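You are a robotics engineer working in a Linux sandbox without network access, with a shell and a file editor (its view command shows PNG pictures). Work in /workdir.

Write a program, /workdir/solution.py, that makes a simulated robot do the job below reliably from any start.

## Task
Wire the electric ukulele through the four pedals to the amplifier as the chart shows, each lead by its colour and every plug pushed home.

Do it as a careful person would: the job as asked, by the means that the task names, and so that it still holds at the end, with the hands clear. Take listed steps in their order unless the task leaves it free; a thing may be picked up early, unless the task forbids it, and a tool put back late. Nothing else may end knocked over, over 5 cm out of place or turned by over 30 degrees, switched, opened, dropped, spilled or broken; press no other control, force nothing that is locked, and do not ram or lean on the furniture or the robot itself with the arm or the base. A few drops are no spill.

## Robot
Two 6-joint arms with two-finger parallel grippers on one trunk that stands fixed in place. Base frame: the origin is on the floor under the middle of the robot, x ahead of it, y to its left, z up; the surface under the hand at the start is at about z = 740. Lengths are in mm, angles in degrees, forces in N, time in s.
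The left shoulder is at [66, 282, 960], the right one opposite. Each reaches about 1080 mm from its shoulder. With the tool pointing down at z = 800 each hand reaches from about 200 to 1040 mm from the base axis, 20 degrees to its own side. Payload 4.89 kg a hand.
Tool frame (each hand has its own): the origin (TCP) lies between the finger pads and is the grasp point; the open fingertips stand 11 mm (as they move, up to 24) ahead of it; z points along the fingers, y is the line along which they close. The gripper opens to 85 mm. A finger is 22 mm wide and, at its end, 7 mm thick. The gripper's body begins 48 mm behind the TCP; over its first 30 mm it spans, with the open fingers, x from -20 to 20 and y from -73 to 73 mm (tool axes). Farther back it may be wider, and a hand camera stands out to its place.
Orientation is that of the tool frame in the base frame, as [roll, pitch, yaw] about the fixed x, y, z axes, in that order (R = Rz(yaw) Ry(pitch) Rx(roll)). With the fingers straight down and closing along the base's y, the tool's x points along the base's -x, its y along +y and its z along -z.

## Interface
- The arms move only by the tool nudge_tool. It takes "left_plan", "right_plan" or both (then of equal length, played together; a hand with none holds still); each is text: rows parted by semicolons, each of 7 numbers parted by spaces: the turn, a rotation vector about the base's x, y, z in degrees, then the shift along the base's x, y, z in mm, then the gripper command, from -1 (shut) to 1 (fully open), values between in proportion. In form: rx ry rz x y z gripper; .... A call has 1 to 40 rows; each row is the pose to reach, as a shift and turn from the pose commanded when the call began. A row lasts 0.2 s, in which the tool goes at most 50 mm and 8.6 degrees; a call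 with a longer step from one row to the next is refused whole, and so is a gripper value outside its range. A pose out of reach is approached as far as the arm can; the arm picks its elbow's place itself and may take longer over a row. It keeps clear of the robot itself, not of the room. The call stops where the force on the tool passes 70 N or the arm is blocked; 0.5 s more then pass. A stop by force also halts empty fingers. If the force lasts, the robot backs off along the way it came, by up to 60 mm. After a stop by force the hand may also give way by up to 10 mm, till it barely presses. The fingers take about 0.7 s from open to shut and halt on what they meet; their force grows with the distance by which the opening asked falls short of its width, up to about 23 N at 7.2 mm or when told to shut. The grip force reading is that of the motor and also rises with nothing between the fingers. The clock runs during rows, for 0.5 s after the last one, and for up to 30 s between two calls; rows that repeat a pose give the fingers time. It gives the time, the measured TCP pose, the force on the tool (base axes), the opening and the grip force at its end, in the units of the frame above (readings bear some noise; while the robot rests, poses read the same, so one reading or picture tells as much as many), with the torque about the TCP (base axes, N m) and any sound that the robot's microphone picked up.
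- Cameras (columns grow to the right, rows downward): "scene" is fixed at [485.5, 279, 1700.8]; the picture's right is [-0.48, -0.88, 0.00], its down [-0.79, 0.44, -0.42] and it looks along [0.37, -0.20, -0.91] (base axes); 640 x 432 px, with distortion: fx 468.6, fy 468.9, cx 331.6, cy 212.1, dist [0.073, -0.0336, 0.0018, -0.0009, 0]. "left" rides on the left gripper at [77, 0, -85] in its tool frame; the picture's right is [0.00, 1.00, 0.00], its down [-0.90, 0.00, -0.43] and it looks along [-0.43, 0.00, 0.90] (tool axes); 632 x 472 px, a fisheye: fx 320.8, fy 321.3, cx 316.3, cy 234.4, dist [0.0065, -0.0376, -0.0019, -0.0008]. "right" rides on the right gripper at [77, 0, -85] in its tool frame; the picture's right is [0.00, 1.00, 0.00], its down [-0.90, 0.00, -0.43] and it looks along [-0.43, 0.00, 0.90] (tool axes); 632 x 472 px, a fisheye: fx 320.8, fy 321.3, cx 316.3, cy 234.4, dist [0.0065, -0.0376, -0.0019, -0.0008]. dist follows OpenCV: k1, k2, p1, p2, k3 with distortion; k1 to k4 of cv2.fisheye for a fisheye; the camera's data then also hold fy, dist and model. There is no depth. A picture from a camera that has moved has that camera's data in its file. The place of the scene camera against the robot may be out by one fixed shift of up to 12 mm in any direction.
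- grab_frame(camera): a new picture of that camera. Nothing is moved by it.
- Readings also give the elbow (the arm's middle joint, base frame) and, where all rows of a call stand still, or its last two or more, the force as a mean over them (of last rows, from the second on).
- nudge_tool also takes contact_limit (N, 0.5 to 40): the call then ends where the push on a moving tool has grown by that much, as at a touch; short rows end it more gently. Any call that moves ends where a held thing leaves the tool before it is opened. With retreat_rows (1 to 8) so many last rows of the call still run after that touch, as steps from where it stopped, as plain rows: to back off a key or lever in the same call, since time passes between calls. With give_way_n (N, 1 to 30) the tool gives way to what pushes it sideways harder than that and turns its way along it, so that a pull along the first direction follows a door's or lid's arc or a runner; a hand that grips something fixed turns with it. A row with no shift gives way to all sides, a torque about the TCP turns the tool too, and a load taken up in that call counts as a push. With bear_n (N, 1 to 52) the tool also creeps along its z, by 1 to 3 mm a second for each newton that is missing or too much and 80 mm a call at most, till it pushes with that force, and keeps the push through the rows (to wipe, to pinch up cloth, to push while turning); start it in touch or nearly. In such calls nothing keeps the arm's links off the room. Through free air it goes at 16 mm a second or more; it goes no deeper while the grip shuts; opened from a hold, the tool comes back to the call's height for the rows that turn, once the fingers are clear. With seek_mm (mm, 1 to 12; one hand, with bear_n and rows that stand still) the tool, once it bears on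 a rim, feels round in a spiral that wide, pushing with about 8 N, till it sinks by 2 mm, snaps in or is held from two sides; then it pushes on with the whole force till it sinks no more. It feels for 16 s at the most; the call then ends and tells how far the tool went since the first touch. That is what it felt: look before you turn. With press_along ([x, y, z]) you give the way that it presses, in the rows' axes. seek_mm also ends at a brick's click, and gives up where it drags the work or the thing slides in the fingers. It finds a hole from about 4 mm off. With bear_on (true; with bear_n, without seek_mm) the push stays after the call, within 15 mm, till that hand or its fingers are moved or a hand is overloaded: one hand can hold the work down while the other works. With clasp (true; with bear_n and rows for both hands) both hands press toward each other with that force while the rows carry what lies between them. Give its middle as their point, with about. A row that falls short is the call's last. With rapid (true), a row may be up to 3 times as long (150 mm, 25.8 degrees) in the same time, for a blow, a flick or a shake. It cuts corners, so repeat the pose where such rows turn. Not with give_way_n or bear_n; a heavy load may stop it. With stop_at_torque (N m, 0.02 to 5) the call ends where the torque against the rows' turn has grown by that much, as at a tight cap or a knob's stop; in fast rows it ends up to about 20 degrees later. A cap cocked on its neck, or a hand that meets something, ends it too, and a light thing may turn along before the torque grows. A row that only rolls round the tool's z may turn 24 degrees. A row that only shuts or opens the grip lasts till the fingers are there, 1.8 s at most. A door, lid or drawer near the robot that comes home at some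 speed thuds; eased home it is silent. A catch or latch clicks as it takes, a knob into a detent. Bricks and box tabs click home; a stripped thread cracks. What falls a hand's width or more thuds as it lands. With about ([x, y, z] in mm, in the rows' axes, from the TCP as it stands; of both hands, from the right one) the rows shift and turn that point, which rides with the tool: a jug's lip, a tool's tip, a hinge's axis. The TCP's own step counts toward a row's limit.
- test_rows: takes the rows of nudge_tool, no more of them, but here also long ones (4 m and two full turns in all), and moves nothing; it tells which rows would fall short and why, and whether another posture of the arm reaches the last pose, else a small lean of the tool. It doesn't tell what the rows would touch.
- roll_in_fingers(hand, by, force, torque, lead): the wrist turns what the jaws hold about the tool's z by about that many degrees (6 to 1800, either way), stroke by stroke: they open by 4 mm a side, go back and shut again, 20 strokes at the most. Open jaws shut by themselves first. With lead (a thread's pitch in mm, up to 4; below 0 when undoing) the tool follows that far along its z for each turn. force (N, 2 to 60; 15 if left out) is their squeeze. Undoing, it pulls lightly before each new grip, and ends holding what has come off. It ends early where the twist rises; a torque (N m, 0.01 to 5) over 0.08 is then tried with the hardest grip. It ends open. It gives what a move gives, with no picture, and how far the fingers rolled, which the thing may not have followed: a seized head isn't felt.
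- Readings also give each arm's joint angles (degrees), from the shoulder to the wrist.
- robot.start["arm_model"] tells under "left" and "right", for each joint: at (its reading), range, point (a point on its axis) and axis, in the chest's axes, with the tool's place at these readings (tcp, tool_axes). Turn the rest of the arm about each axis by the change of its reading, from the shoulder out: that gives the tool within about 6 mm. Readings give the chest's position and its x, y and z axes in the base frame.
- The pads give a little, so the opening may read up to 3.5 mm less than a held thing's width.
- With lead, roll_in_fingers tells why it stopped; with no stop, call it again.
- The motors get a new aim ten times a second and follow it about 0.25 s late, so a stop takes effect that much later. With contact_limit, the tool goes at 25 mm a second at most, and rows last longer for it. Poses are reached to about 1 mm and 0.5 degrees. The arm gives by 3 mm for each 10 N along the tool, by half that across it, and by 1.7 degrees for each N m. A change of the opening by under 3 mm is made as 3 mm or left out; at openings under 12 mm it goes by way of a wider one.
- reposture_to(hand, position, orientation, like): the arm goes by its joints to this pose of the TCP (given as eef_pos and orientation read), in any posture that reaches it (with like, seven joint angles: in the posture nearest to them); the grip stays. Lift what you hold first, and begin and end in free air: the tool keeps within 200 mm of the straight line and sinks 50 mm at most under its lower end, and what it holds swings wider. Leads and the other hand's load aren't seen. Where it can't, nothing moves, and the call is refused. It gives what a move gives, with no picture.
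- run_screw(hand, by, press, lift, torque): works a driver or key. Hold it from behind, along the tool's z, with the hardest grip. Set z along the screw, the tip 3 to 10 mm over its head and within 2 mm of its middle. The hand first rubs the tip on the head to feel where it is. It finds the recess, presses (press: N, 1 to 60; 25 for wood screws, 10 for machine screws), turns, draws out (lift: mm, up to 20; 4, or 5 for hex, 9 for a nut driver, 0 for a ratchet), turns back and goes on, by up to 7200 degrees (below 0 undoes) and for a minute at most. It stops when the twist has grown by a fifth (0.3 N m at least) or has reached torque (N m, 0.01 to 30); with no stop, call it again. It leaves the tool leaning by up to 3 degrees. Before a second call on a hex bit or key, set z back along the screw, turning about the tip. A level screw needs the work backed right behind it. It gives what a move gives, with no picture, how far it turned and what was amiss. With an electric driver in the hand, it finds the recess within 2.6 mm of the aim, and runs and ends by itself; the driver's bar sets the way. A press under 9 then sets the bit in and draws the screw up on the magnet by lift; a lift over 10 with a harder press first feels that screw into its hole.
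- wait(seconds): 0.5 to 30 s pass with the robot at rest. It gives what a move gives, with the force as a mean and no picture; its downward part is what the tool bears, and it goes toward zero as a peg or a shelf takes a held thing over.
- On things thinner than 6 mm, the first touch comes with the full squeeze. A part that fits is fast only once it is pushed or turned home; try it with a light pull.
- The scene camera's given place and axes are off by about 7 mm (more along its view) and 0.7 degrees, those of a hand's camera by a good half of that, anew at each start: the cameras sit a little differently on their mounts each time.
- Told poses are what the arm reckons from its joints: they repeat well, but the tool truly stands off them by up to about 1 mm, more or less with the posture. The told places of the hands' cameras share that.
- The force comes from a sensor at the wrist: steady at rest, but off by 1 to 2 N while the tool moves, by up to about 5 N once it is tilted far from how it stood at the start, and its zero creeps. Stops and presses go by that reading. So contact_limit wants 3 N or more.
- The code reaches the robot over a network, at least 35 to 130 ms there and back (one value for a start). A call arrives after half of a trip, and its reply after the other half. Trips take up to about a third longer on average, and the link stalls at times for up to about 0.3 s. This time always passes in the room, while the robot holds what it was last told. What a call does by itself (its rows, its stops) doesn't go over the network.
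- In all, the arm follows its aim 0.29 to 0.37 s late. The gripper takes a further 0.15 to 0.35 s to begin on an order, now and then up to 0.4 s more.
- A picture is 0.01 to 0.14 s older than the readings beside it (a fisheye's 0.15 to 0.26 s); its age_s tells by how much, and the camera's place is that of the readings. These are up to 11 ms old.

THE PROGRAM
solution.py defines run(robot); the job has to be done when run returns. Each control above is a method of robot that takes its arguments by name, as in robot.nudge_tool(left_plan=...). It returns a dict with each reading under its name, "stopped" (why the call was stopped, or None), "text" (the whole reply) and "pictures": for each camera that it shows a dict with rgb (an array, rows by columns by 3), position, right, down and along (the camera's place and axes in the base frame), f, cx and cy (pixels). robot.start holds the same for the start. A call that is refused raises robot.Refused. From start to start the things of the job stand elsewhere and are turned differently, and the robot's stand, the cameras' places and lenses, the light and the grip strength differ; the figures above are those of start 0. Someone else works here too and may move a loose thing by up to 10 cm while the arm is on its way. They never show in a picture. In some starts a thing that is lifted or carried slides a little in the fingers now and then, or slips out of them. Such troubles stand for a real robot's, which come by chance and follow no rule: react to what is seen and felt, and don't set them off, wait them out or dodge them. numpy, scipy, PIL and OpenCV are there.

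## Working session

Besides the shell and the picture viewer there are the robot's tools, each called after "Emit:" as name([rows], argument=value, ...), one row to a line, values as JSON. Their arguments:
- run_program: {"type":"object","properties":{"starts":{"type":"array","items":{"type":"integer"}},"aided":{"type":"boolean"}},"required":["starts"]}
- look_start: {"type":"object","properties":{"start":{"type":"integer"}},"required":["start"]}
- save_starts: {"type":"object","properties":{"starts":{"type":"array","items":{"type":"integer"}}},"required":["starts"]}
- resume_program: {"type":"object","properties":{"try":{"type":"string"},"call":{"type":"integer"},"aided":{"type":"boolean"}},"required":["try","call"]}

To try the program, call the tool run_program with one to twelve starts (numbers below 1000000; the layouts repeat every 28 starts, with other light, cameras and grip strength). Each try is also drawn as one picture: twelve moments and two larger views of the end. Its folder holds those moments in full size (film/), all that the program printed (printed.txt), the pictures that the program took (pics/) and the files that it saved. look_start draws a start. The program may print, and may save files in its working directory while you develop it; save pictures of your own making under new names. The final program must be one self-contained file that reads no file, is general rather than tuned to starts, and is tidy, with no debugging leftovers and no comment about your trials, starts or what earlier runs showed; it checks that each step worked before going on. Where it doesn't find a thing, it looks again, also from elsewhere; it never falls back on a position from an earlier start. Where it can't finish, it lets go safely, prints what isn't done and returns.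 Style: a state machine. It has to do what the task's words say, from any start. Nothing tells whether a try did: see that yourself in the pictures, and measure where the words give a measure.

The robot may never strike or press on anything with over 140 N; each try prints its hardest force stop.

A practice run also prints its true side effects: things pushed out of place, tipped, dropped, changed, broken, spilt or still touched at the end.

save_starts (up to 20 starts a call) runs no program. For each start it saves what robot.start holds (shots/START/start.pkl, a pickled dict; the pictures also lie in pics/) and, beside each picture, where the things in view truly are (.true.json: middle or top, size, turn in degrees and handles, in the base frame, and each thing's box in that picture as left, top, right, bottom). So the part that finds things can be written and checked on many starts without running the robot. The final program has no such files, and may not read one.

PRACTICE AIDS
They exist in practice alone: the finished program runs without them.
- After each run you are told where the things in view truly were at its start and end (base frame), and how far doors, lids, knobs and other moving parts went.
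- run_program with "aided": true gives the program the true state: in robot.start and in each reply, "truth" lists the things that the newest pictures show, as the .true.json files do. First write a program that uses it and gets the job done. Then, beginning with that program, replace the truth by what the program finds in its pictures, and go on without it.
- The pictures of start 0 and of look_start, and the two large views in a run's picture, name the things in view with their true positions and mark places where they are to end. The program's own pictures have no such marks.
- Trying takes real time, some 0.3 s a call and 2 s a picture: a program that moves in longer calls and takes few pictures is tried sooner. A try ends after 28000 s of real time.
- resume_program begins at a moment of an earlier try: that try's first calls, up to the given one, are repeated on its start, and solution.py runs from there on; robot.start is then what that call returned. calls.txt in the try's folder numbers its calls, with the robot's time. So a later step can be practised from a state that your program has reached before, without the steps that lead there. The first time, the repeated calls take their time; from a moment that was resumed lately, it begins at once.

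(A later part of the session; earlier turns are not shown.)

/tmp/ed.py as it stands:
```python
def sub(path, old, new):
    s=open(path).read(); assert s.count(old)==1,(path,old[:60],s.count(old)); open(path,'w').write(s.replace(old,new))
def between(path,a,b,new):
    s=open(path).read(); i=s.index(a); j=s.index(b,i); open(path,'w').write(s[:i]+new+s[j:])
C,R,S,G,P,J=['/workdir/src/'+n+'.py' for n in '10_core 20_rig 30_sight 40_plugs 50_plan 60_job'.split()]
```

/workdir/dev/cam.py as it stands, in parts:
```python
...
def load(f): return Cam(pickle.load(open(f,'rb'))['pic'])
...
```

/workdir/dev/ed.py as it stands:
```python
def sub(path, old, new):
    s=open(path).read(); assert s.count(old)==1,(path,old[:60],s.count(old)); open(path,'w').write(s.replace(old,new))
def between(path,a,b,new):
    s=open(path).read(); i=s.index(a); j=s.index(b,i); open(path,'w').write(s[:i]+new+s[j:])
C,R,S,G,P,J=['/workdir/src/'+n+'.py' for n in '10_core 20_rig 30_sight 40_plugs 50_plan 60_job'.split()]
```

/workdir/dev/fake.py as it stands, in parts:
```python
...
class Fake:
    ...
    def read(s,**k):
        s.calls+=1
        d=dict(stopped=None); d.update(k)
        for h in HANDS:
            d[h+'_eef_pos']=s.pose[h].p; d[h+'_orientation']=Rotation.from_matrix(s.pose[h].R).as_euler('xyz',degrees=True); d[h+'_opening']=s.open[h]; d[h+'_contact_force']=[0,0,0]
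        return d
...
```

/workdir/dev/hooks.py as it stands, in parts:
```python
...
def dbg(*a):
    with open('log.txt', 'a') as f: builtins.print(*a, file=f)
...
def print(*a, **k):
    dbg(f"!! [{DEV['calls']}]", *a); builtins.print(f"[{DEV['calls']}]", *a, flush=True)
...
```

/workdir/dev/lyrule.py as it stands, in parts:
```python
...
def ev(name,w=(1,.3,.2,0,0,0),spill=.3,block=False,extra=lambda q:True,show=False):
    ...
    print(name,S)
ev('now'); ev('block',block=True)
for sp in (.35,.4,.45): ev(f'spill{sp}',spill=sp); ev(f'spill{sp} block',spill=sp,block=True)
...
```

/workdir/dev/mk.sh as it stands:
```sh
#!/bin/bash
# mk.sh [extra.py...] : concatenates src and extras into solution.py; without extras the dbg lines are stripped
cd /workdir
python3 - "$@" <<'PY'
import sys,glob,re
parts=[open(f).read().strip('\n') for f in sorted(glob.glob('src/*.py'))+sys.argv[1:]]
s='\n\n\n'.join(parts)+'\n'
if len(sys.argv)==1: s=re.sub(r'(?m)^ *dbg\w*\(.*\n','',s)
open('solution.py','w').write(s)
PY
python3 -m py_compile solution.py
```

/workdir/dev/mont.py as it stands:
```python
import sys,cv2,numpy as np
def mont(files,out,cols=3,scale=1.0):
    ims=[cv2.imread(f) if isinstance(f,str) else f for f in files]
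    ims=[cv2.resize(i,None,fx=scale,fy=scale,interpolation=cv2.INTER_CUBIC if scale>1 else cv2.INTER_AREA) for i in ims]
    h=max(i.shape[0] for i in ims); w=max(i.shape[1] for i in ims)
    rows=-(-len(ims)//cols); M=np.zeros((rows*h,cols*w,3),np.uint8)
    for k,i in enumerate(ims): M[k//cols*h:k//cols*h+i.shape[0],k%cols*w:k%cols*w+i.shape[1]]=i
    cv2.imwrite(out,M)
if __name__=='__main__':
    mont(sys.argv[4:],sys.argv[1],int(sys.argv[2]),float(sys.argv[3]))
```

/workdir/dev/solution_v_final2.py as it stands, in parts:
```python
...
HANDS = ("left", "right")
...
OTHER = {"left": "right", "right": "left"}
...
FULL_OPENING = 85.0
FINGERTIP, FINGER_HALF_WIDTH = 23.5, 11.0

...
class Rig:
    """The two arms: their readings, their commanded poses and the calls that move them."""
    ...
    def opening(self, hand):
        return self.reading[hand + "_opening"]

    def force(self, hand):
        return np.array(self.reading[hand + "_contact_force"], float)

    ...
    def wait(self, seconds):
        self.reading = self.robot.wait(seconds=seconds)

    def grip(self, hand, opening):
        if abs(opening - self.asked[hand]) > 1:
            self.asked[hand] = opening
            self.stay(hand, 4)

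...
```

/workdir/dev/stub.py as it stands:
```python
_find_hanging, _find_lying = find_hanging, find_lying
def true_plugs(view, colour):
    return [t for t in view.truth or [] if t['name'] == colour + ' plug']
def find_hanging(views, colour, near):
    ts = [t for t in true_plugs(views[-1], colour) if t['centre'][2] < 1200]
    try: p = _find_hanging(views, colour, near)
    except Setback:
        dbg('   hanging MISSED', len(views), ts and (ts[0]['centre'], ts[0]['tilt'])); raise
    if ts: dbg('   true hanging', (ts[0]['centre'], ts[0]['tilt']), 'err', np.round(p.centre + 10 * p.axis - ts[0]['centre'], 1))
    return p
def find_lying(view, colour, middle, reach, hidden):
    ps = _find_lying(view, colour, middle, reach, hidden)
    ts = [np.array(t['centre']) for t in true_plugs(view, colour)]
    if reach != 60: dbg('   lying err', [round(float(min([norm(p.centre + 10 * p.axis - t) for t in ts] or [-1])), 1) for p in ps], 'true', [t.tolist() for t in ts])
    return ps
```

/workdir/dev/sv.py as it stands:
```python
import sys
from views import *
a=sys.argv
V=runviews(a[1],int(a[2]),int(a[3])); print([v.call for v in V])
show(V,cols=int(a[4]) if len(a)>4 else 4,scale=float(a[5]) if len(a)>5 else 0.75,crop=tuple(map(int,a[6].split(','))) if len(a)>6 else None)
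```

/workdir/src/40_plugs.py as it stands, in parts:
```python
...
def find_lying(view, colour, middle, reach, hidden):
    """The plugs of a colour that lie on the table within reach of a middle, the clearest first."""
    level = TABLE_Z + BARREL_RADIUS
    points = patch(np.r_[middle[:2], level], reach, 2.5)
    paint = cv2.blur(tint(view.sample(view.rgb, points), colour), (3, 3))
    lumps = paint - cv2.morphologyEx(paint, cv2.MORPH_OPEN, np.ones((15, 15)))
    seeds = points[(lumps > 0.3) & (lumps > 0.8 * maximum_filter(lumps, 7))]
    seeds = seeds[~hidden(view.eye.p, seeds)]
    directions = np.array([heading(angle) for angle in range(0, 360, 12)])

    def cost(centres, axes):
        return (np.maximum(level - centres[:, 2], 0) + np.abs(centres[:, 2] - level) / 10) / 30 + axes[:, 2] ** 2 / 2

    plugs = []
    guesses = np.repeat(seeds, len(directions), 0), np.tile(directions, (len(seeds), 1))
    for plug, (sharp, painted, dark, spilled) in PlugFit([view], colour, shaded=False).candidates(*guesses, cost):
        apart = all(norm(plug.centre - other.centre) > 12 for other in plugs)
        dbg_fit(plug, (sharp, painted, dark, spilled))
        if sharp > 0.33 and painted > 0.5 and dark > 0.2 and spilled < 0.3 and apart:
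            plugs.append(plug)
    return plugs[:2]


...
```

```bash
cd /workdir; python3 - <<'E'
s=open('dev/lyrule.py').read()
s=s[:s.index("ev('now')")]+'''
for th in (.22,.25,.28):
  for b in (False,True): ev(f'mix {th} {b}',spill=1,block=b,extra=lambda q:(12*q[3]+8*q[4])/20<th)
ev('mix w',spill=1,w=(1,.3,.2,-.18,-.12,0),extra=lambda q:(12*q[3]+8*q[4])/20<.25)
ev('mix cable',spill=1,w=(1,.3,.2,0,0,.1),extra=lambda q:(12*q[3]+8*q[4])/20<.25)
'''
open('dev/lyrule.py','w').write(s)
E
dev/py lyrule.py
```

```text
mix 0.22 False {'find': {'vis': 1619, 'found': 1388, 'rev': 47, 'false': 15}, 'pick_up': {'vis': 610, 'found': 523, 'rev': 18, 'false': 4}}
mix 0.22 True {'find': {'vis': 1619, 'found': 1387, 'rev': 22, 'false': 13}, 'pick_up': {'vis': 610, 'found': 522, 'rev': 6, 'false': 4}}
mix 0.25 False {'find': {'vis': 1619, 'found': 1427, 'rev': 33, 'false': 12}, 'pick_up': {'vis': 610, 'found': 527, 'rev': 16, 'false': 4}}
mix 0.25 True {'find': {'vis': 1619, 'found': 1426, 'rev': 22, 'false': 10}, 'pick_up': {'vis': 610, 'found': 527, 'rev': 6, 'false': 4}}
mix 0.28 False {'find': {'vis': 1619, 'found': 1440, 'rev': 33, 'false': 12}, 'pick_up': {'vis': 610, 'found': 542, 'rev': 15, 'false': 4}}
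mix 0.28 True {'find': {'vis': 1619, 'found': 1439, 'rev': 23, 'false': 10}, 'pick_up': {'vis': 610, 'found': 542, 'rev': 6, 'false': 4}}
mix w {'find': {'vis': 1619, 'found': 1429, 'rev': 30, 'false': 12}, 'pick_up': {'vis': 610, 'found': 528, 'rev': 14, 'false': 4}}
mix cable {'find': {'vis': 1619, 'found': 1429, 'rev': 30, 'false': 12}, 'pick_up': {'vis': 610, 'found': 527, 'rev': 16, 'false': 4}}
```

```bash
cd /workdir; sed -i 's/dark > 0.2 and spilled < 0.3 and apart/dark > 0.2 and spilled < 0.4 and apart/' src/40_plugs.py; ls runs/033_start525/s | head -12; cat > dev/x.py <<'E'
RESUME='/workdir/runs/033_start525/s/0078_find.pkl'
def PATCH(job): job.plan.caught=False
def AT(job,name):
    if job.lead.colour!='white': return False
E
sed -i "s/0078_find/$(ls runs/033_start525/s | grep find | sed -n 2p | sed 's/.pkl//')/" dev/x.py; cat dev/x.py; dev/mk.sh dev/hooks.py dev/stub.py dev/x.py
```

```text
0000_survey.pkl
0039_find.pkl
0042_pick_up.pkl
0051_take.pkl
0067_dangle.pkl
0071_take.pkl
0076_find.pkl
0085_pick_up.pkl
0092_find.pkl
0099_pick_up.pkl
0105_find.pkl
0112_pick_up.pkl
RESUME='/workdir/runs/033_start525/s/0076_find.pkl'
def PATCH(job): job.plan.caught=False
def AT(job,name):
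    if job.lead.colour!='white': return False
```

Emit:
resume_program(try="033_start525", call=76, aided=true)

```text
start 525: the program ran to its end; ended at 421 s after 100 calls; force stops 0; side effects: none; picture: runs/037_start525/film.png
truly, at the start (base frame, mm): red lead middle [961.0, -69.0, 743.0]; red plug middle [843.0, -66.0, 747.0], turned -79.0 degrees; red plug middle [852.0, -115.0, 747.0], turned -79.0 degrees; yellow lead middle [969.0, 238.0, 743.0]; yellow plug middle [851.0, 247.0, 747.0], turned -82.0 degrees; yellow plug middle [859.0, 197.0, 747.0], turned -82.0 degrees; green lead middle [922.0, -222.0, 743.0]; green plug middle [813.0, -176.0, 747.0], turned -101.0 degrees; green plug middle [804.0, -225.0, 747.0], turned -101.0 degrees; blue lead middle [971.0, 82.0, 744.0]; blue plug middle [866.0, 138.0, 747.0], turned -106.0 degrees; blue plug middle [853.0, 88.0, 747.0], turned -104.0 degrees; white lead middle [926.0, 47.0, 743.0]; white plug middle [807.0, 31.0, 747.0], turned -70.0 degrees; white plug middle [828.0, -15.0, 747.0], turned -75.0 degrees; electric ukulele middle [882.0, 413.0, 763.0], turned -175.0 degrees
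truly, at the end (base frame, mm): red lead middle [961.0, -69.0, 743.0]; red plug middle [843.0, -66.0, 747.0], turned -79.0 degrees; red plug middle [852.0, -115.0, 747.0], turned -79.0 degrees; yellow lead middle [969.0, 238.0, 743.0]; yellow plug middle [851.0, 247.0, 747.0], turned -82.0 degrees; yellow plug middle [859.0, 197.0, 747.0], turned -82.0 degrees; green lead middle [922.0, -222.0, 743.0]; green plug middle [813.0, -176.0, 747.0], turned -101.0 degrees; green plug middle [804.0, -225.0, 747.0], turned -101.0 degrees; blue lead middle [970.0, 84.0, 743.0]; blue plug middle [865.0, 135.0, 747.0], turned -104.0 degrees; blue plug middle [853.0, 92.0, 747.0], turned -104.0 degrees; white lead middle [719.0, -247.0, 926.0]; white plug middle [760.0, -322.0, 844.0], turned 37.0 degrees; white plug middle [713.0, -213.0, 796.0], turned -125.0 degrees; practice amplifier middle [722.0, -350.0, 795.0], turned -100.0 degrees
[176] END time 421.1 real 327
```

```bash
cd /workdir; cut -c1-200 runs/037_start525/log.txt; dev/py sv.py 037_start525 0 999 5 0.6
```

```text
[76] t=0 real=101 find white
   lying err [1.0, 1.0] true [[842.0, -6.0, 747.0], [862.0, -8.0, 747.0]]
pinch left 12.4 [836.4   3.2 747.2] 4.0 [-23.4  34.9  18.5]
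   lying err [0.9, 1.6] true [[842.0, -6.0, 747.0], [862.0, -8.0, 747.0]]
pinch left 12.5 [859.4   2.8 747.1] 4.0 [-13.6  39.7  18.5]
pinch left 12.5 [859.4   2.8 747.1] 4.0 [-13.6  39.7  18.5]
[85] t=198 real=119 pick_up white
   lying err [1.2, 1.4] true [[842.0, -6.0, 747.0], [862.0, -8.0, 747.0]]
pinch left 12.5 [859.    2.6 747.2] 4.0 [-12.1  40.2  18.5]
closed left 2.4 [41.8  0.4 17.9] [0.998 0.003 0.065]
[96] t=255 real=163 take white
   true hanging ([837.0, 2.0, 968.0], 3) err [-0.3  0.8 -0.4]
azimuth -140 20
moved [ 0.  -0.1  0.2] [837.2   2.5 977.7] [-0.042  0.028 -0.999]
closed right 14.5 [ 4.2  0.2 17. ] [0.641 0.004 0.767]
[130] t=313 real=226 dangle white
[134] t=326 real=240 take white
   true hanging ([830.0, -1.0, 958.0], 8) err [ 0.5  0.4 -1.8]
azimuth 140 32
moved [-0.2  0.1  0.2] [829.7  -1.8 966.3] [ 0.07   0.124 -0.99 ]
closed left 14.5 [ 4.2 -0.3 16.4] [ 0.651 -0.     0.759]
[155] t=360 real=274 insert white
hold [-0.6  0.5  1. ] [-0.1  0.4  0.6] 0.52 0.51
marks [(array([-0. , -1.5, -0. ]), np.float64(0.92))]
PUSHED white left 150 0 depth 31.7 snap [3.3 1.4 1.4] [[0.2, -0.5, -19.0]]
[165] t=396 real=307 insert white
relocated [ 759.8 -320.1  840. ]
hold [-1.2  0.7  1.9] [0.3 0.9 0.6] 0.63 0.62
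marks [(array([ 0.3, -0.2, -0. ]), np.float64(0.85))]
PUSHED white right -150 0 depth 30.8 snap [-3.9  0.3  3.6] [[-0.8, -1.2, -28.4]]
[176] t=421 real=327 find red
!! [176] END time 421.1 real 327
[81, 85, 89, 99, 101, 103, 105, 107, 109, 111, 113, 115, 117, 119, 121, 123, 125, 127, 129, 136, 138, 140, 142, 144, 146, 148, 150, 152, 154, 158, 160, 167, 169, 171]
```

View /tmp/a.png

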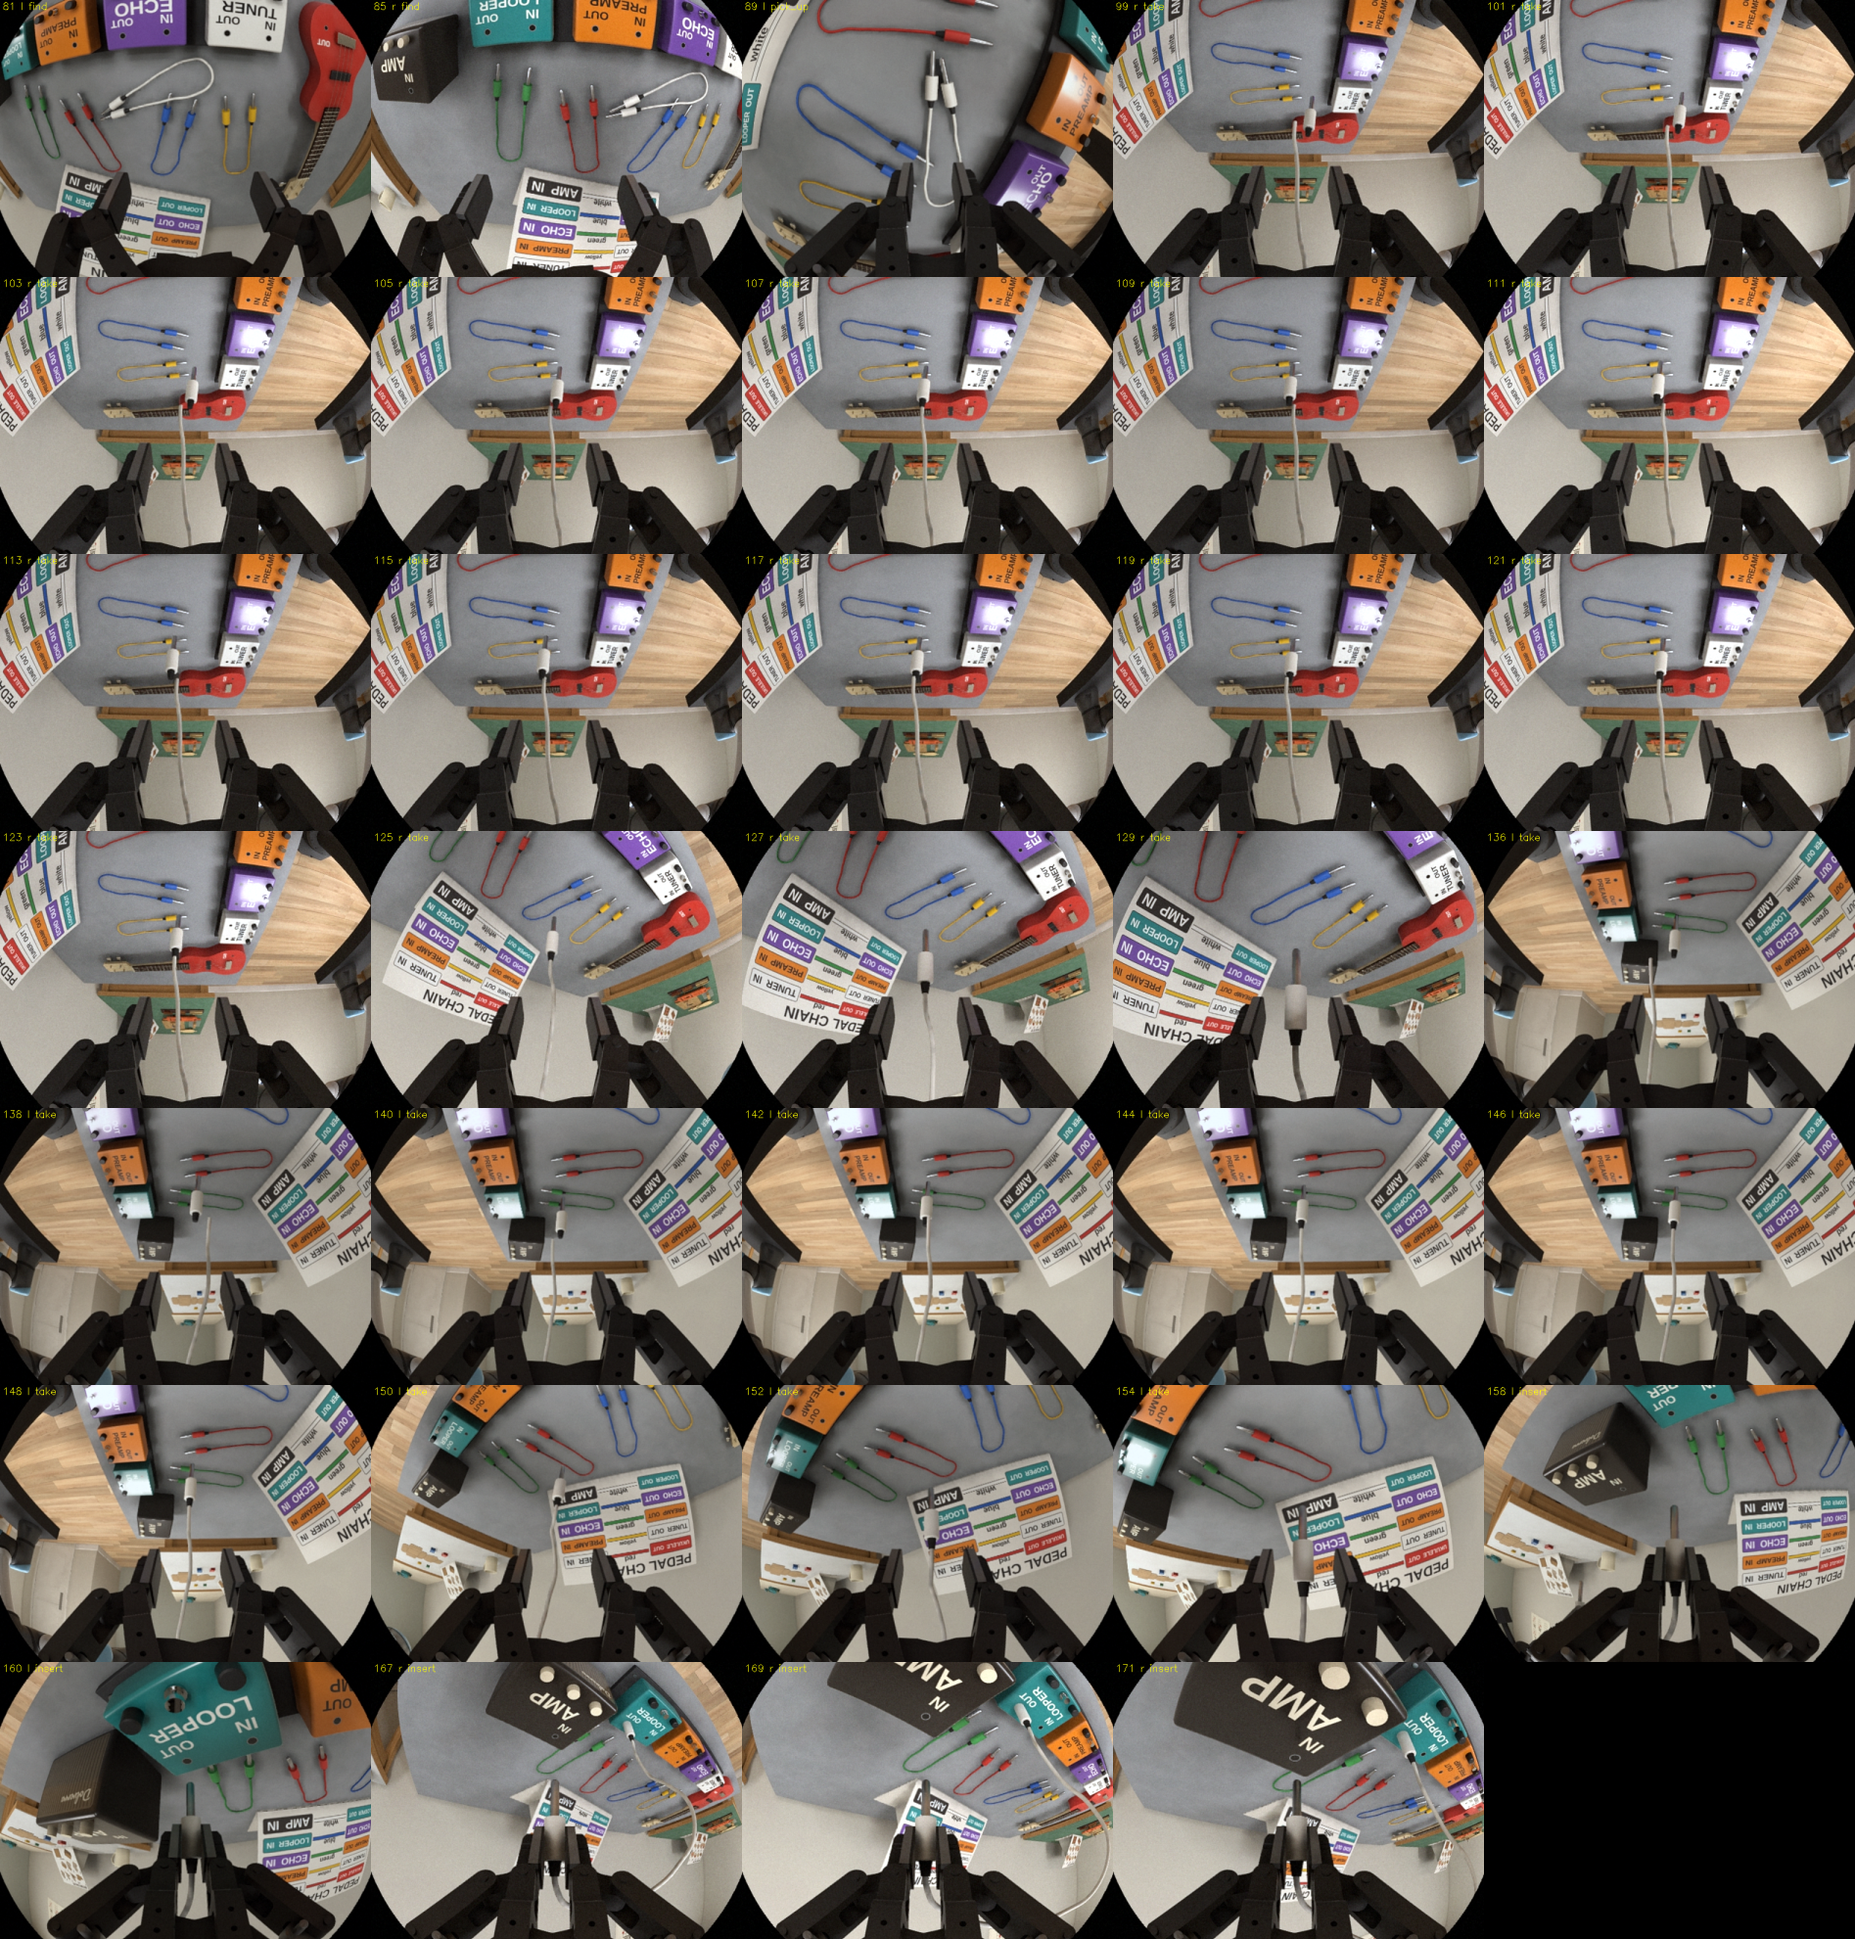

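```bash
cd /workdir; grep -h "^closed" runs/*/log.txt | awk '$3<12{print $3}' | sort -n | uniq -c | tr '\n' ';'; echo; cat > dev/t.py <<'E'
from views import *
import glob
for f in sorted(glob.glob('/workdir/runs/033*/s/*.pkl')): pass
out=[]
for f in sorted(glob.glob('/workdir/runs/0[123]*/v/*.pkl')):
    d=pickle.load(open(f,'rb'))
    if d['opening']<5: out.append((f[14:],d['opening']))
print(out[:20])
E
dev/py t.py; grep -n "opening(.*< 2\|< 2\.5" src/*.py; cat > dev/x.py <<'E'
def run(robot):
    rig=Rig(robot)
    for k in range(3):
        for h in HANDS:
            rig.grip(h,0); a=rig.opening(h); rig.wait(1); print(h,a,rig.opening(h),rig.reading[h+'_grasp_force']); rig.grip(h,28)
E
dev/mk.sh dev/hooks.py dev/x.py
```

```text
      5 0.0;      1 2.4;      1 3.6;      5 5.9;      3 6.0;      4 6.1;      5 6.4;      6 6.5;      1 6.8;
[]
src/60_job.py:206:            if self.held[hand] and self.rig.opening(hand) < 2:
src/60_job.py:231:        return abs(self.rig.opening(hand) - width) < 2.5
src/60_job.py:412:        if self.rig.opening(OTHER[hand]) < 2:
```

Emit:
run_program(starts=[0,1,2,3,4,5], aided=true)

```text
start 0: the program ran to its end; ended at 35 s after 18 calls; force stops 0; side effects: none; picture: runs/038_start0/film.png
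truly, at the start (base frame, mm): red lead middle [943.0, -7.0, 744.0]; red plug middle [836.0, 40.0, 747.0], turned -103.0 degrees; red plug middle [825.0, -8.0, 747.0], turned -99.0 degrees; yellow lead middle [1018.0, 212.0, 744.0]; yellow plug middle [908.0, 214.0, 747.0], turned -91.0 degrees; yellow plug middle [907.0, 164.0, 747.0], turned -91.0 degrees; green lead middle [937.0, -42.0, 744.0]; green plug middle [821.0, -58.0, 747.0], turned -69.0 degrees; green plug middle [837.0, -105.0, 747.0], turned -71.0 degrees; blue lead middle [920.0, 232.0, 743.0]; blue plug middle [800.0, 229.0, 747.0], turned -60.0 degrees; blue plug middle [825.0, 186.0, 747.0], turned -60.0 degrees; white lead middle [922.0, 97.0, 743.0]; white plug middle [811.0, 136.0, 747.0], turned -97.0 degrees; white plug middle [805.0, 86.0, 747.0], turned -97.0 degrees; practice amplifier middle [729.0, -255.0, 795.0], turned -81.0 degrees
truly, at the end (base frame, mm): red lead middle [943.0, -7.0, 744.0]; red plug middle [836.0, 40.0, 747.0], turned -103.0 degrees; red plug middle [825.0, -8.0, 747.0], turned -99.0 degrees; yellow lead middle [1018.0, 212.0, 744.0]; yellow plug middle [908.0, 214.0, 747.0], turned -91.0 degrees; yellow plug middle [907.0, 164.0, 747.0], turned -91.0 degrees; green lead middle [937.0, -42.0, 744.0]; green plug middle [821.0, -58.0, 747.0], turned -69.0 degrees; green plug middle [837.0, -105.0, 747.0], turned -71.0 degrees; blue lead middle [920.0, 232.0, 743.0]; blue plug middle [800.0, 229.0, 747.0], turned -60.0 degrees; blue plug middle [825.0, 186.0, 747.0], turned -60.0 degrees; white lead middle [922.0, 97.0, 743.0]; white plug middle [811.0, 136.0, 747.0], turned -97.0 degrees; white plug middle [805.0, 86.0, 747.0], turned -97.0 degrees; practice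 amplifier middle [729.0, -255.0, 795.0], turned -81.0 degrees
[0] left 0.0 0.0 19.0
[0] right 0.0 0.0 13.9
[0] left 0.0 0.0 18.6
[0] right 0.0 0.0 18.0
[0] left 0.0 0.0 18.5
[0] right 0.0 0.0 18.2

start 1: the program ran to its end; ended at 34 s after 18 calls; force stops 0; side effects: none; picture: runs/038_start1/film.png
truly, at the start (base frame, mm): red lead middle [972.0, 21.0, 743.0]; red plug middle [854.0, 29.0, 747.0], turned -82.0 degrees; red plug middle [862.0, -20.0, 747.0], turned -82.0 degrees; yellow lead middle [982.0, 336.0, 743.0]; yellow plug middle [865.0, 327.0, 747.0], turned -73.0 degrees; yellow plug middle [879.0, 279.0, 747.0], turned -73.0 degrees; green lead middle [919.0, -108.0, 743.0]; green plug middle [806.0, -75.0, 747.0], turned -94.0 degrees; green plug middle [803.0, -125.0, 747.0], turned -94.0 degrees; blue lead middle [933.0, 235.0, 743.0]; blue plug middle [816.0, 229.0, 747.0], turned -75.0 degrees; blue plug middle [829.0, 181.0, 747.0], turned -75.0 degrees; white lead middle [930.0, 125.0, 743.0]; white plug middle [812.0, 135.0, 747.0], turned -83.0 degrees; white plug middle [819.0, 86.0, 747.0], turned -83.0 degrees; electric ukulele middle [924.0, 469.0, 763.0], turned 175.0 degrees
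truly, at the end (base frame, mm): red lead middle [972.0, 21.0, 743.0]; red plug middle [854.0, 29.0, 747.0], turned -82.0 degrees; red plug middle [862.0, -20.0, 747.0], turned -82.0 degrees; yellow lead middle [982.0, 336.0, 743.0]; yellow plug middle [865.0, 327.0, 747.0], turned -73.0 degrees; yellow plug middle [879.0, 279.0, 747.0], turned -73.0 degrees; green lead middle [919.0, -108.0, 743.0]; green plug middle [806.0, -75.0, 747.0], turned -94.0 degrees; green plug middle [803.0, -125.0, 747.0], turned -94.0 degrees; blue lead middle [933.0, 235.0, 743.0]; blue plug middle [816.0, 229.0, 747.0], turned -75.0 degrees; blue plug middle [829.0, 181.0, 747.0], turned -75.0 degrees; white lead middle [930.0, 125.0, 743.0]; white plug middle [812.0, 135.0, 747.0], turned -83.0 degrees; white plug middle [819.0, 86.0, 747.0], turned -83.0 degrees; electric ukulele middle [924.0, 469.0, 763.0], turned 175.0 degrees
[0] left 0.0 0.0 35.8
[0] right 0.0 0.0 36.1
[0] left 0.0 0.0 35.9
[0] right 0.0 0.0 36.0
[0] left 0.0 0.0 36.4
[0] right 0.0 0.0 36.2

start 2: the program ran to its end; ended at 35 s after 18 calls; force stops 0; side effects: none; picture: runs/038_start2/film.png
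truly, at the start (base frame, mm): red lead middle [960.0, -104.0, 743.0]; red plug middle [851.0, -60.0, 747.0], turned -100.0 degrees; red plug middle [842.0, -109.0, 747.0], turned -100.0 degrees; yellow lead middle [915.0, 164.0, 743.0]; yellow plug middle [830.0, 244.0, 747.0], turned -121.0 degrees; yellow plug middle [804.0, 201.0, 747.0], turned -121.0 degrees; green lead middle [926.0, -227.0, 743.0]; green plug middle [824.0, -168.0, 747.0], turned -108.0 degrees; green plug middle [809.0, -215.0, 747.0], turned -108.0 degrees; blue lead middle [971.0, 63.0, 744.0]; blue plug middle [866.0, 123.0, 747.0], turned -113.0 degrees; blue plug middle [860.0, 82.0, 747.0], turned -110.0 degrees; white lead middle [927.0, 14.0, 745.0]; white plug middle [812.0, 35.0, 747.0], turned -90.0 degrees; white plug middle [812.0, -15.0, 747.0], turned -89.0 degrees; practice amplifier middle [685.0, -359.0, 795.0], turned -104.0 degrees
truly, at the end (base frame, mm): red lead middle [960.0, -104.0, 743.0]; red plug middle [851.0, -60.0, 747.0], turned -100.0 degrees; red plug middle [842.0, -109.0, 747.0], turned -100.0 degrees; yellow lead middle [915.0, 164.0, 743.0]; yellow plug middle [830.0, 244.0, 747.0], turned -121.0 degrees; yellow plug middle [804.0, 201.0, 747.0], turned -121.0 degrees; green lead middle [926.0, -227.0, 743.0]; green plug middle [824.0, -168.0, 747.0], turned -108.0 degrees; green plug middle [809.0, -215.0, 747.0], turned -108.0 degrees; blue lead middle [971.0, 63.0, 744.0]; blue plug middle [866.0, 123.0, 747.0], turned -113.0 degrees; blue plug middle [860.0, 82.0, 747.0], turned -110.0 degrees; white lead middle [927.0, 14.0, 745.0]; white plug middle [812.0, 35.0, 747.0], turned -90.0 degrees; white plug middle [812.0, -15.0, 747.0], turned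 -89.0 degrees; practice amplifier middle [685.0, -359.0, 795.0], turned -104.0 degrees
[0] left 0.0 0.0 24.1
[0] right 0.0 0.0 23.4
[0] left 0.0 0.0 24.3
[0] right 0.0 0.0 24.6
[0] left 0.0 0.0 23.5
[0] right 0.0 0.0 23.9

start 3: the program ran to its end; ended at 35 s after 18 calls; force stops 0; side effects: none; picture: runs/038_start3/film.png
truly, at the start (base frame, mm): red lead middle [974.0, 7.0, 743.0]; red plug middle [866.0, 40.0, 747.0], turned -98.0 degrees; red plug middle [858.0, -10.0, 747.0], turned -98.0 degrees; yellow lead middle [945.0, 390.0, 743.0]; yellow plug middle [832.0, 360.0, 747.0], turned -63.0 degrees; yellow plug middle [855.0, 315.0, 747.0], turned -63.0 degrees; green lead middle [977.0, -111.0, 743.0]; green plug middle [869.0, -62.0, 747.0], turned -102.0 degrees; green plug middle [859.0, -112.0, 747.0], turned -102.0 degrees; blue lead middle [937.0, 230.0, 743.0]; blue plug middle [820.0, 239.0, 747.0], turned -82.0 degrees; blue plug middle [827.0, 190.0, 747.0], turned -82.0 degrees; white lead middle [937.0, 116.0, 743.0]; white plug middle [823.0, 145.0, 747.0], turned -92.0 degrees; white plug middle [821.0, 95.0, 747.0], turned -92.0 degrees; practice amplifier middle [691.0, -248.0, 795.0], turned -86.0 degrees
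truly, at the end (base frame, mm): red lead middle [974.0, 7.0, 743.0]; red plug middle [866.0, 40.0, 747.0], turned -98.0 degrees; red plug middle [858.0, -10.0, 747.0], turned -98.0 degrees; yellow lead middle [945.0, 390.0, 743.0]; yellow plug middle [832.0, 360.0, 747.0], turned -63.0 degrees; yellow plug middle [855.0, 315.0, 747.0], turned -63.0 degrees; green lead middle [977.0, -111.0, 743.0]; green plug middle [869.0, -62.0, 747.0], turned -102.0 degrees; green plug middle [859.0, -112.0, 747.0], turned -102.0 degrees; blue lead middle [937.0, 230.0, 743.0]; blue plug middle [820.0, 239.0, 747.0], turned -82.0 degrees; blue plug middle [827.0, 190.0, 747.0], turned -82.0 degrees; white lead middle [937.0, 116.0, 743.0]; white plug middle [823.0, 145.0, 747.0], turned -92.0 degrees; white plug middle [821.0, 95.0, 747.0], turned -92.0 degrees; practice amplifier middle [691.0, -248.0, 795.0], turned -86.0 degrees
[0] left 0.0 0.0 26.7
[0] right 0.0 0.0 26.7
[0] left 0.0 0.0 26.6
[0] right 0.0 0.0 26.5
[0] left 0.0 0.0 26.3
[0] right 0.0 0.0 26.4

start 4: the program ran to its end; ended at 35 s after 18 calls; force stops 0; side effects: none; picture: runs/038_start4/film.png
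truly, at the start (base frame, mm): red lead middle [911.0, -109.0, 743.0]; red plug middle [798.0, -74.0, 747.0], turned -95.0 degrees; red plug middle [794.0, -124.0, 747.0], turned -95.0 degrees; yellow lead middle [947.0, 290.0, 743.0]; yellow plug middle [832.0, 266.0, 747.0], turned -66.0 degrees; yellow plug middle [852.0, 221.0, 747.0], turned -66.0 degrees; green lead middle [918.0, -211.0, 743.0]; green plug middle [806.0, -174.0, 747.0], turned -96.0 degrees; green plug middle [801.0, -224.0, 747.0], turned -96.0 degrees; blue lead middle [929.0, 152.0, 743.0]; blue plug middle [811.0, 163.0, 747.0], turned -83.0 degrees; blue plug middle [818.0, 113.0, 747.0], turned -83.0 degrees; white lead middle [945.0, 74.0, 743.0]; white plug middle [828.0, 59.0, 747.0], turned -70.0 degrees; white plug middle [845.0, 12.0, 747.0], turned -70.0 degrees; practice amplifier middle [735.0, -350.0, 795.0], turned -98.0 degrees
truly, at the end (base frame, mm): red lead middle [911.0, -109.0, 743.0]; red plug middle [798.0, -74.0, 747.0], turned -95.0 degrees; red plug middle [794.0, -124.0, 747.0], turned -95.0 degrees; yellow lead middle [947.0, 290.0, 743.0]; yellow plug middle [832.0, 266.0, 747.0], turned -66.0 degrees; yellow plug middle [852.0, 221.0, 747.0], turned -66.0 degrees; green lead middle [918.0, -211.0, 743.0]; green plug middle [806.0, -174.0, 747.0], turned -96.0 degrees; green plug middle [801.0, -224.0, 747.0], turned -96.0 degrees; blue lead middle [929.0, 152.0, 743.0]; blue plug middle [811.0, 163.0, 747.0], turned -83.0 degrees; blue plug middle [818.0, 113.0, 747.0], turned -83.0 degrees; white lead middle [945.0, 74.0, 743.0]; white plug middle [828.0, 59.0, 747.0], turned -70.0 degrees; white plug middle [845.0, 12.0, 747.0], turned -70.0 degrees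; practice amplifier middle [735.0, -350.0, 795.0], turned -98.0 degrees
[0] left 0.0 0.0 20.8
[0] right 0.0 0.0 21.0
[0] left 0.0 0.0 20.8
[0] right 0.0 0.0 20.7
[0] left 0.0 0.0 20.8
[0] right 0.0 0.0 21.1

start 5: the program ran to its end; ended at 36 s after 18 calls; force stops 0; side effects: none; picture: runs/038_start5/film.png
truly, at the start (base frame, mm): red lead middle [928.0, -65.0, 744.0]; red plug middle [809.0, -65.0, 747.0], turned -78.0 degrees; red plug middle [822.0, -113.0, 747.0], turned -76.0 degrees; yellow lead middle [999.0, 240.0, 743.0]; yellow plug middle [881.0, 236.0, 747.0], turned -76.0 degrees; yellow plug middle [893.0, 187.0, 747.0], turned -76.0 degrees; green lead middle [923.0, -175.0, 743.0]; green plug middle [806.0, -165.0, 747.0], turned -83.0 degrees; green plug middle [812.0, -215.0, 747.0], turned -83.0 degrees; blue lead middle [944.0, 86.0, 743.0]; blue plug middle [838.0, 138.0, 747.0], turned -103.0 degrees; blue plug middle [827.0, 89.0, 747.0], turned -103.0 degrees; white lead middle [945.0, -19.0, 744.0]; white plug middle [839.0, 36.0, 747.0], turned -105.0 degrees; white plug middle [828.0, -14.0, 747.0], turned -105.0 degrees; electric ukulele middle [905.0, 383.0, 763.0], turned 179.0 degrees
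truly, at the end (base frame, mm): red lead middle [928.0, -65.0, 744.0]; red plug middle [809.0, -65.0, 747.0], turned -78.0 degrees; red plug middle [822.0, -113.0, 747.0], turned -76.0 degrees; yellow lead middle [999.0, 240.0, 743.0]; yellow plug middle [881.0, 236.0, 747.0], turned -76.0 degrees; yellow plug middle [893.0, 187.0, 747.0], turned -76.0 degrees; green lead middle [923.0, -175.0, 743.0]; green plug middle [806.0, -165.0, 747.0], turned -83.0 degrees; green plug middle [812.0, -215.0, 747.0], turned -83.0 degrees; blue lead middle [944.0, 86.0, 743.0]; blue plug middle [838.0, 138.0, 747.0], turned -103.0 degrees; blue plug middle [827.0, 89.0, 747.0], turned -103.0 degrees; white lead middle [945.0, -19.0, 744.0]; white plug middle [839.0, 36.0, 747.0], turned -105.0 degrees; white plug middle [828.0, -14.0, 747.0], turned -105.0 degrees; electric ukulele middle [905.0, 383.0, 763.0], turned 179.0 degrees
[0] left 0.0 0.0 21.2
[0] right 0.0 0.0 21.4
[0] left 0.0 0.0 21.1
[0] right 0.0 0.0 20.6
[0] left 0.0 0.0 20.9
[0] right 0.0 0.0 21.1
```

```bash
cd /workdir; cat > dev/e.py <<'E'
from ed import *
sub(J,'''if self.held[hand] and self.rig.opening(hand) < 2:''','''if self.held[hand] and self.rig.empty(hand):''')
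sub(J,'''if self.rig.opening(OTHER[hand]) < 2:''','''if self.rig.empty(OTHER[hand]):''')
sub(J,'''return abs(self.rig.opening(hand) - width) < 2.5''','''return -PAD_GIVE < self.rig.opening(hand) - width < 2.5 and not self.rig.empty(hand)''')
sub(R,'''    def force(self, hand):''','''    def empty(self, hand):
        """Whether the fingers have shut on nothing."""
        return self.opening(hand) < 0.4

    def force(self, hand):''')
sub(C,'''FINGERTIP, FINGER_HALF_WIDTH = 23.5, 11.0''','''FINGERTIP, FINGER_HALF_WIDTH, PAD_GIVE = 23.5, 11.0, 3.5''')
E
dev/py e.py; cat > dev/x.py <<'E'
PINCH_SPOTS=[s for s in PINCH_SPOTS if s[0]<0]
def AT(job,name):
    if name in('take','dangle'): dbg('openings',[job.rig.opening(h) for h in HANDS])
E
dev/mk.sh dev/hooks.py dev/stub.py dev/x.py
```

```text
(no output)
```

Emit:
run_program(starts=[0,1], aided=true)

```text
start 0: the program ran to its end; ended at 1182 s after 485 calls; force stops 0; side effects: none; picture: runs/039_start0/film.png
truly, at the start (base frame, mm): red lead middle [943.0, -7.0, 744.0]; red plug middle [836.0, 40.0, 747.0], turned -103.0 degrees; red plug middle [825.0, -8.0, 747.0], turned -99.0 degrees; yellow lead middle [1018.0, 212.0, 744.0]; yellow plug middle [908.0, 214.0, 747.0], turned -91.0 degrees; yellow plug middle [907.0, 164.0, 747.0], turned -91.0 degrees; green lead middle [937.0, -42.0, 744.0]; green plug middle [821.0, -58.0, 747.0], turned -69.0 degrees; green plug middle [837.0, -105.0, 747.0], turned -71.0 degrees; blue lead middle [920.0, 232.0, 743.0]; blue plug middle [800.0, 229.0, 747.0], turned -60.0 degrees; blue plug middle [825.0, 186.0, 747.0], turned -60.0 degrees; white lead middle [922.0, 97.0, 743.0]; white plug middle [811.0, 136.0, 747.0], turned -97.0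 degrees; white plug middle [805.0, 86.0, 747.0], turned -97.0 degrees; practice amplifier middle [729.0, -255.0, 795.0], turned -81.0 degrees
truly, at the end (base frame, mm): red lead middle [738.0, 400.0, 896.0]; red plug middle [714.0, 442.0, 782.0], turned 15.0 degrees; red plug middle [713.0, 333.0, 796.0], turned -112.0 degrees; yellow lead middle [727.0, 184.0, 894.0]; yellow plug middle [713.0, 277.0, 796.0], turned 17.0 degrees; yellow plug middle [713.0, 73.0, 796.0], turned -92.0 degrees; green lead middle [692.0, 110.0, 893.0]; green plug middle [713.0, 17.0, 796.0], turned 5.0 degrees; green plug middle [713.0, 203.0, 796.0], turned -87.0 degrees; blue lead middle [699.0, 52.0, 836.0]; blue plug middle [713.0, -57.0, 796.0], turned -22.0 degrees; blue plug middle [713.0, 147.0, 796.0], turned -28.0 degrees; white lead middle [740.0, -144.0, 928.0]; white plug middle [757.0, -216.0, 844.0], turned 41.0 degrees; white plug middle [713.0, -113.0, 796.0], turned -169.0 degrees; practice amplifier middle [729.0, -255.0, 795.0], turned -81.0 degrees
[189] take: the left hand has missed the white plug
[485] All leads are wired.
[485] END time 1181.5 real 1135

start 1: the program ran to its end; ended at 1270 s after 512 calls; force stops 0; side effects: none; picture: runs/039_start1/film.png
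truly, at the start (base frame, mm): red lead middle [972.0, 21.0, 743.0]; red plug middle [854.0, 29.0, 747.0], turned -82.0 degrees; red plug middle [862.0, -20.0, 747.0], turned -82.0 degrees; yellow lead middle [982.0, 336.0, 743.0]; yellow plug middle [865.0, 327.0, 747.0], turned -73.0 degrees; yellow plug middle [879.0, 279.0, 747.0], turned -73.0 degrees; green lead middle [919.0, -108.0, 743.0]; green plug middle [806.0, -75.0, 747.0], turned -94.0 degrees; green plug middle [803.0, -125.0, 747.0], turned -94.0 degrees; blue lead middle [933.0, 235.0, 743.0]; blue plug middle [816.0, 229.0, 747.0], turned -75.0 degrees; blue plug middle [829.0, 181.0, 747.0], turned -75.0 degrees; white lead middle [930.0, 125.0, 743.0]; white plug middle [812.0, 135.0, 747.0], turned -83.0 degrees; white plug middle [819.0, 86.0, 747.0], turned -83.0 degrees; electric ukulele middle [924.0, 469.0, 763.0], turned 175.0 degrees
truly, at the end (base frame, mm): red lead middle [663.0, 418.0, 864.0]; red plug middle [705.0, 437.0, 782.0], turned 13.0 degrees; red plug middle [713.0, 333.0, 796.0], turned -1.0 degrees; yellow lead middle [685.0, 172.0, 871.0]; yellow plug middle [713.0, 277.0, 796.0], turned 28.0 degrees; yellow plug middle [713.0, 73.0, 796.0], turned -128.0 degrees; green lead middle [696.0, 111.0, 896.0]; green plug middle [713.0, 17.0, 796.0], turned -73.0 degrees; green plug middle [713.0, 203.0, 796.0], turned -178.0 degrees; blue lead middle [680.0, 43.0, 853.0]; blue plug middle [713.0, 147.0, 796.0], turned -5.0 degrees; blue plug middle [713.0, -57.0, 796.0], turned -160.0 degrees; white lead middle [738.0, -118.0, 921.0]; white plug middle [713.0, -113.0, 796.0], turned 36.0 degrees; white plug middle [750.0, -196.0, 844.0], turned -119.0 degrees; practice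 amplifier middle [735.0, -241.0, 795.0], turned -65.0 degrees
[116] insert: the right hand has missed the red plug
[512] All leads are wired.
[512] END time 1269.5 real 1208
```

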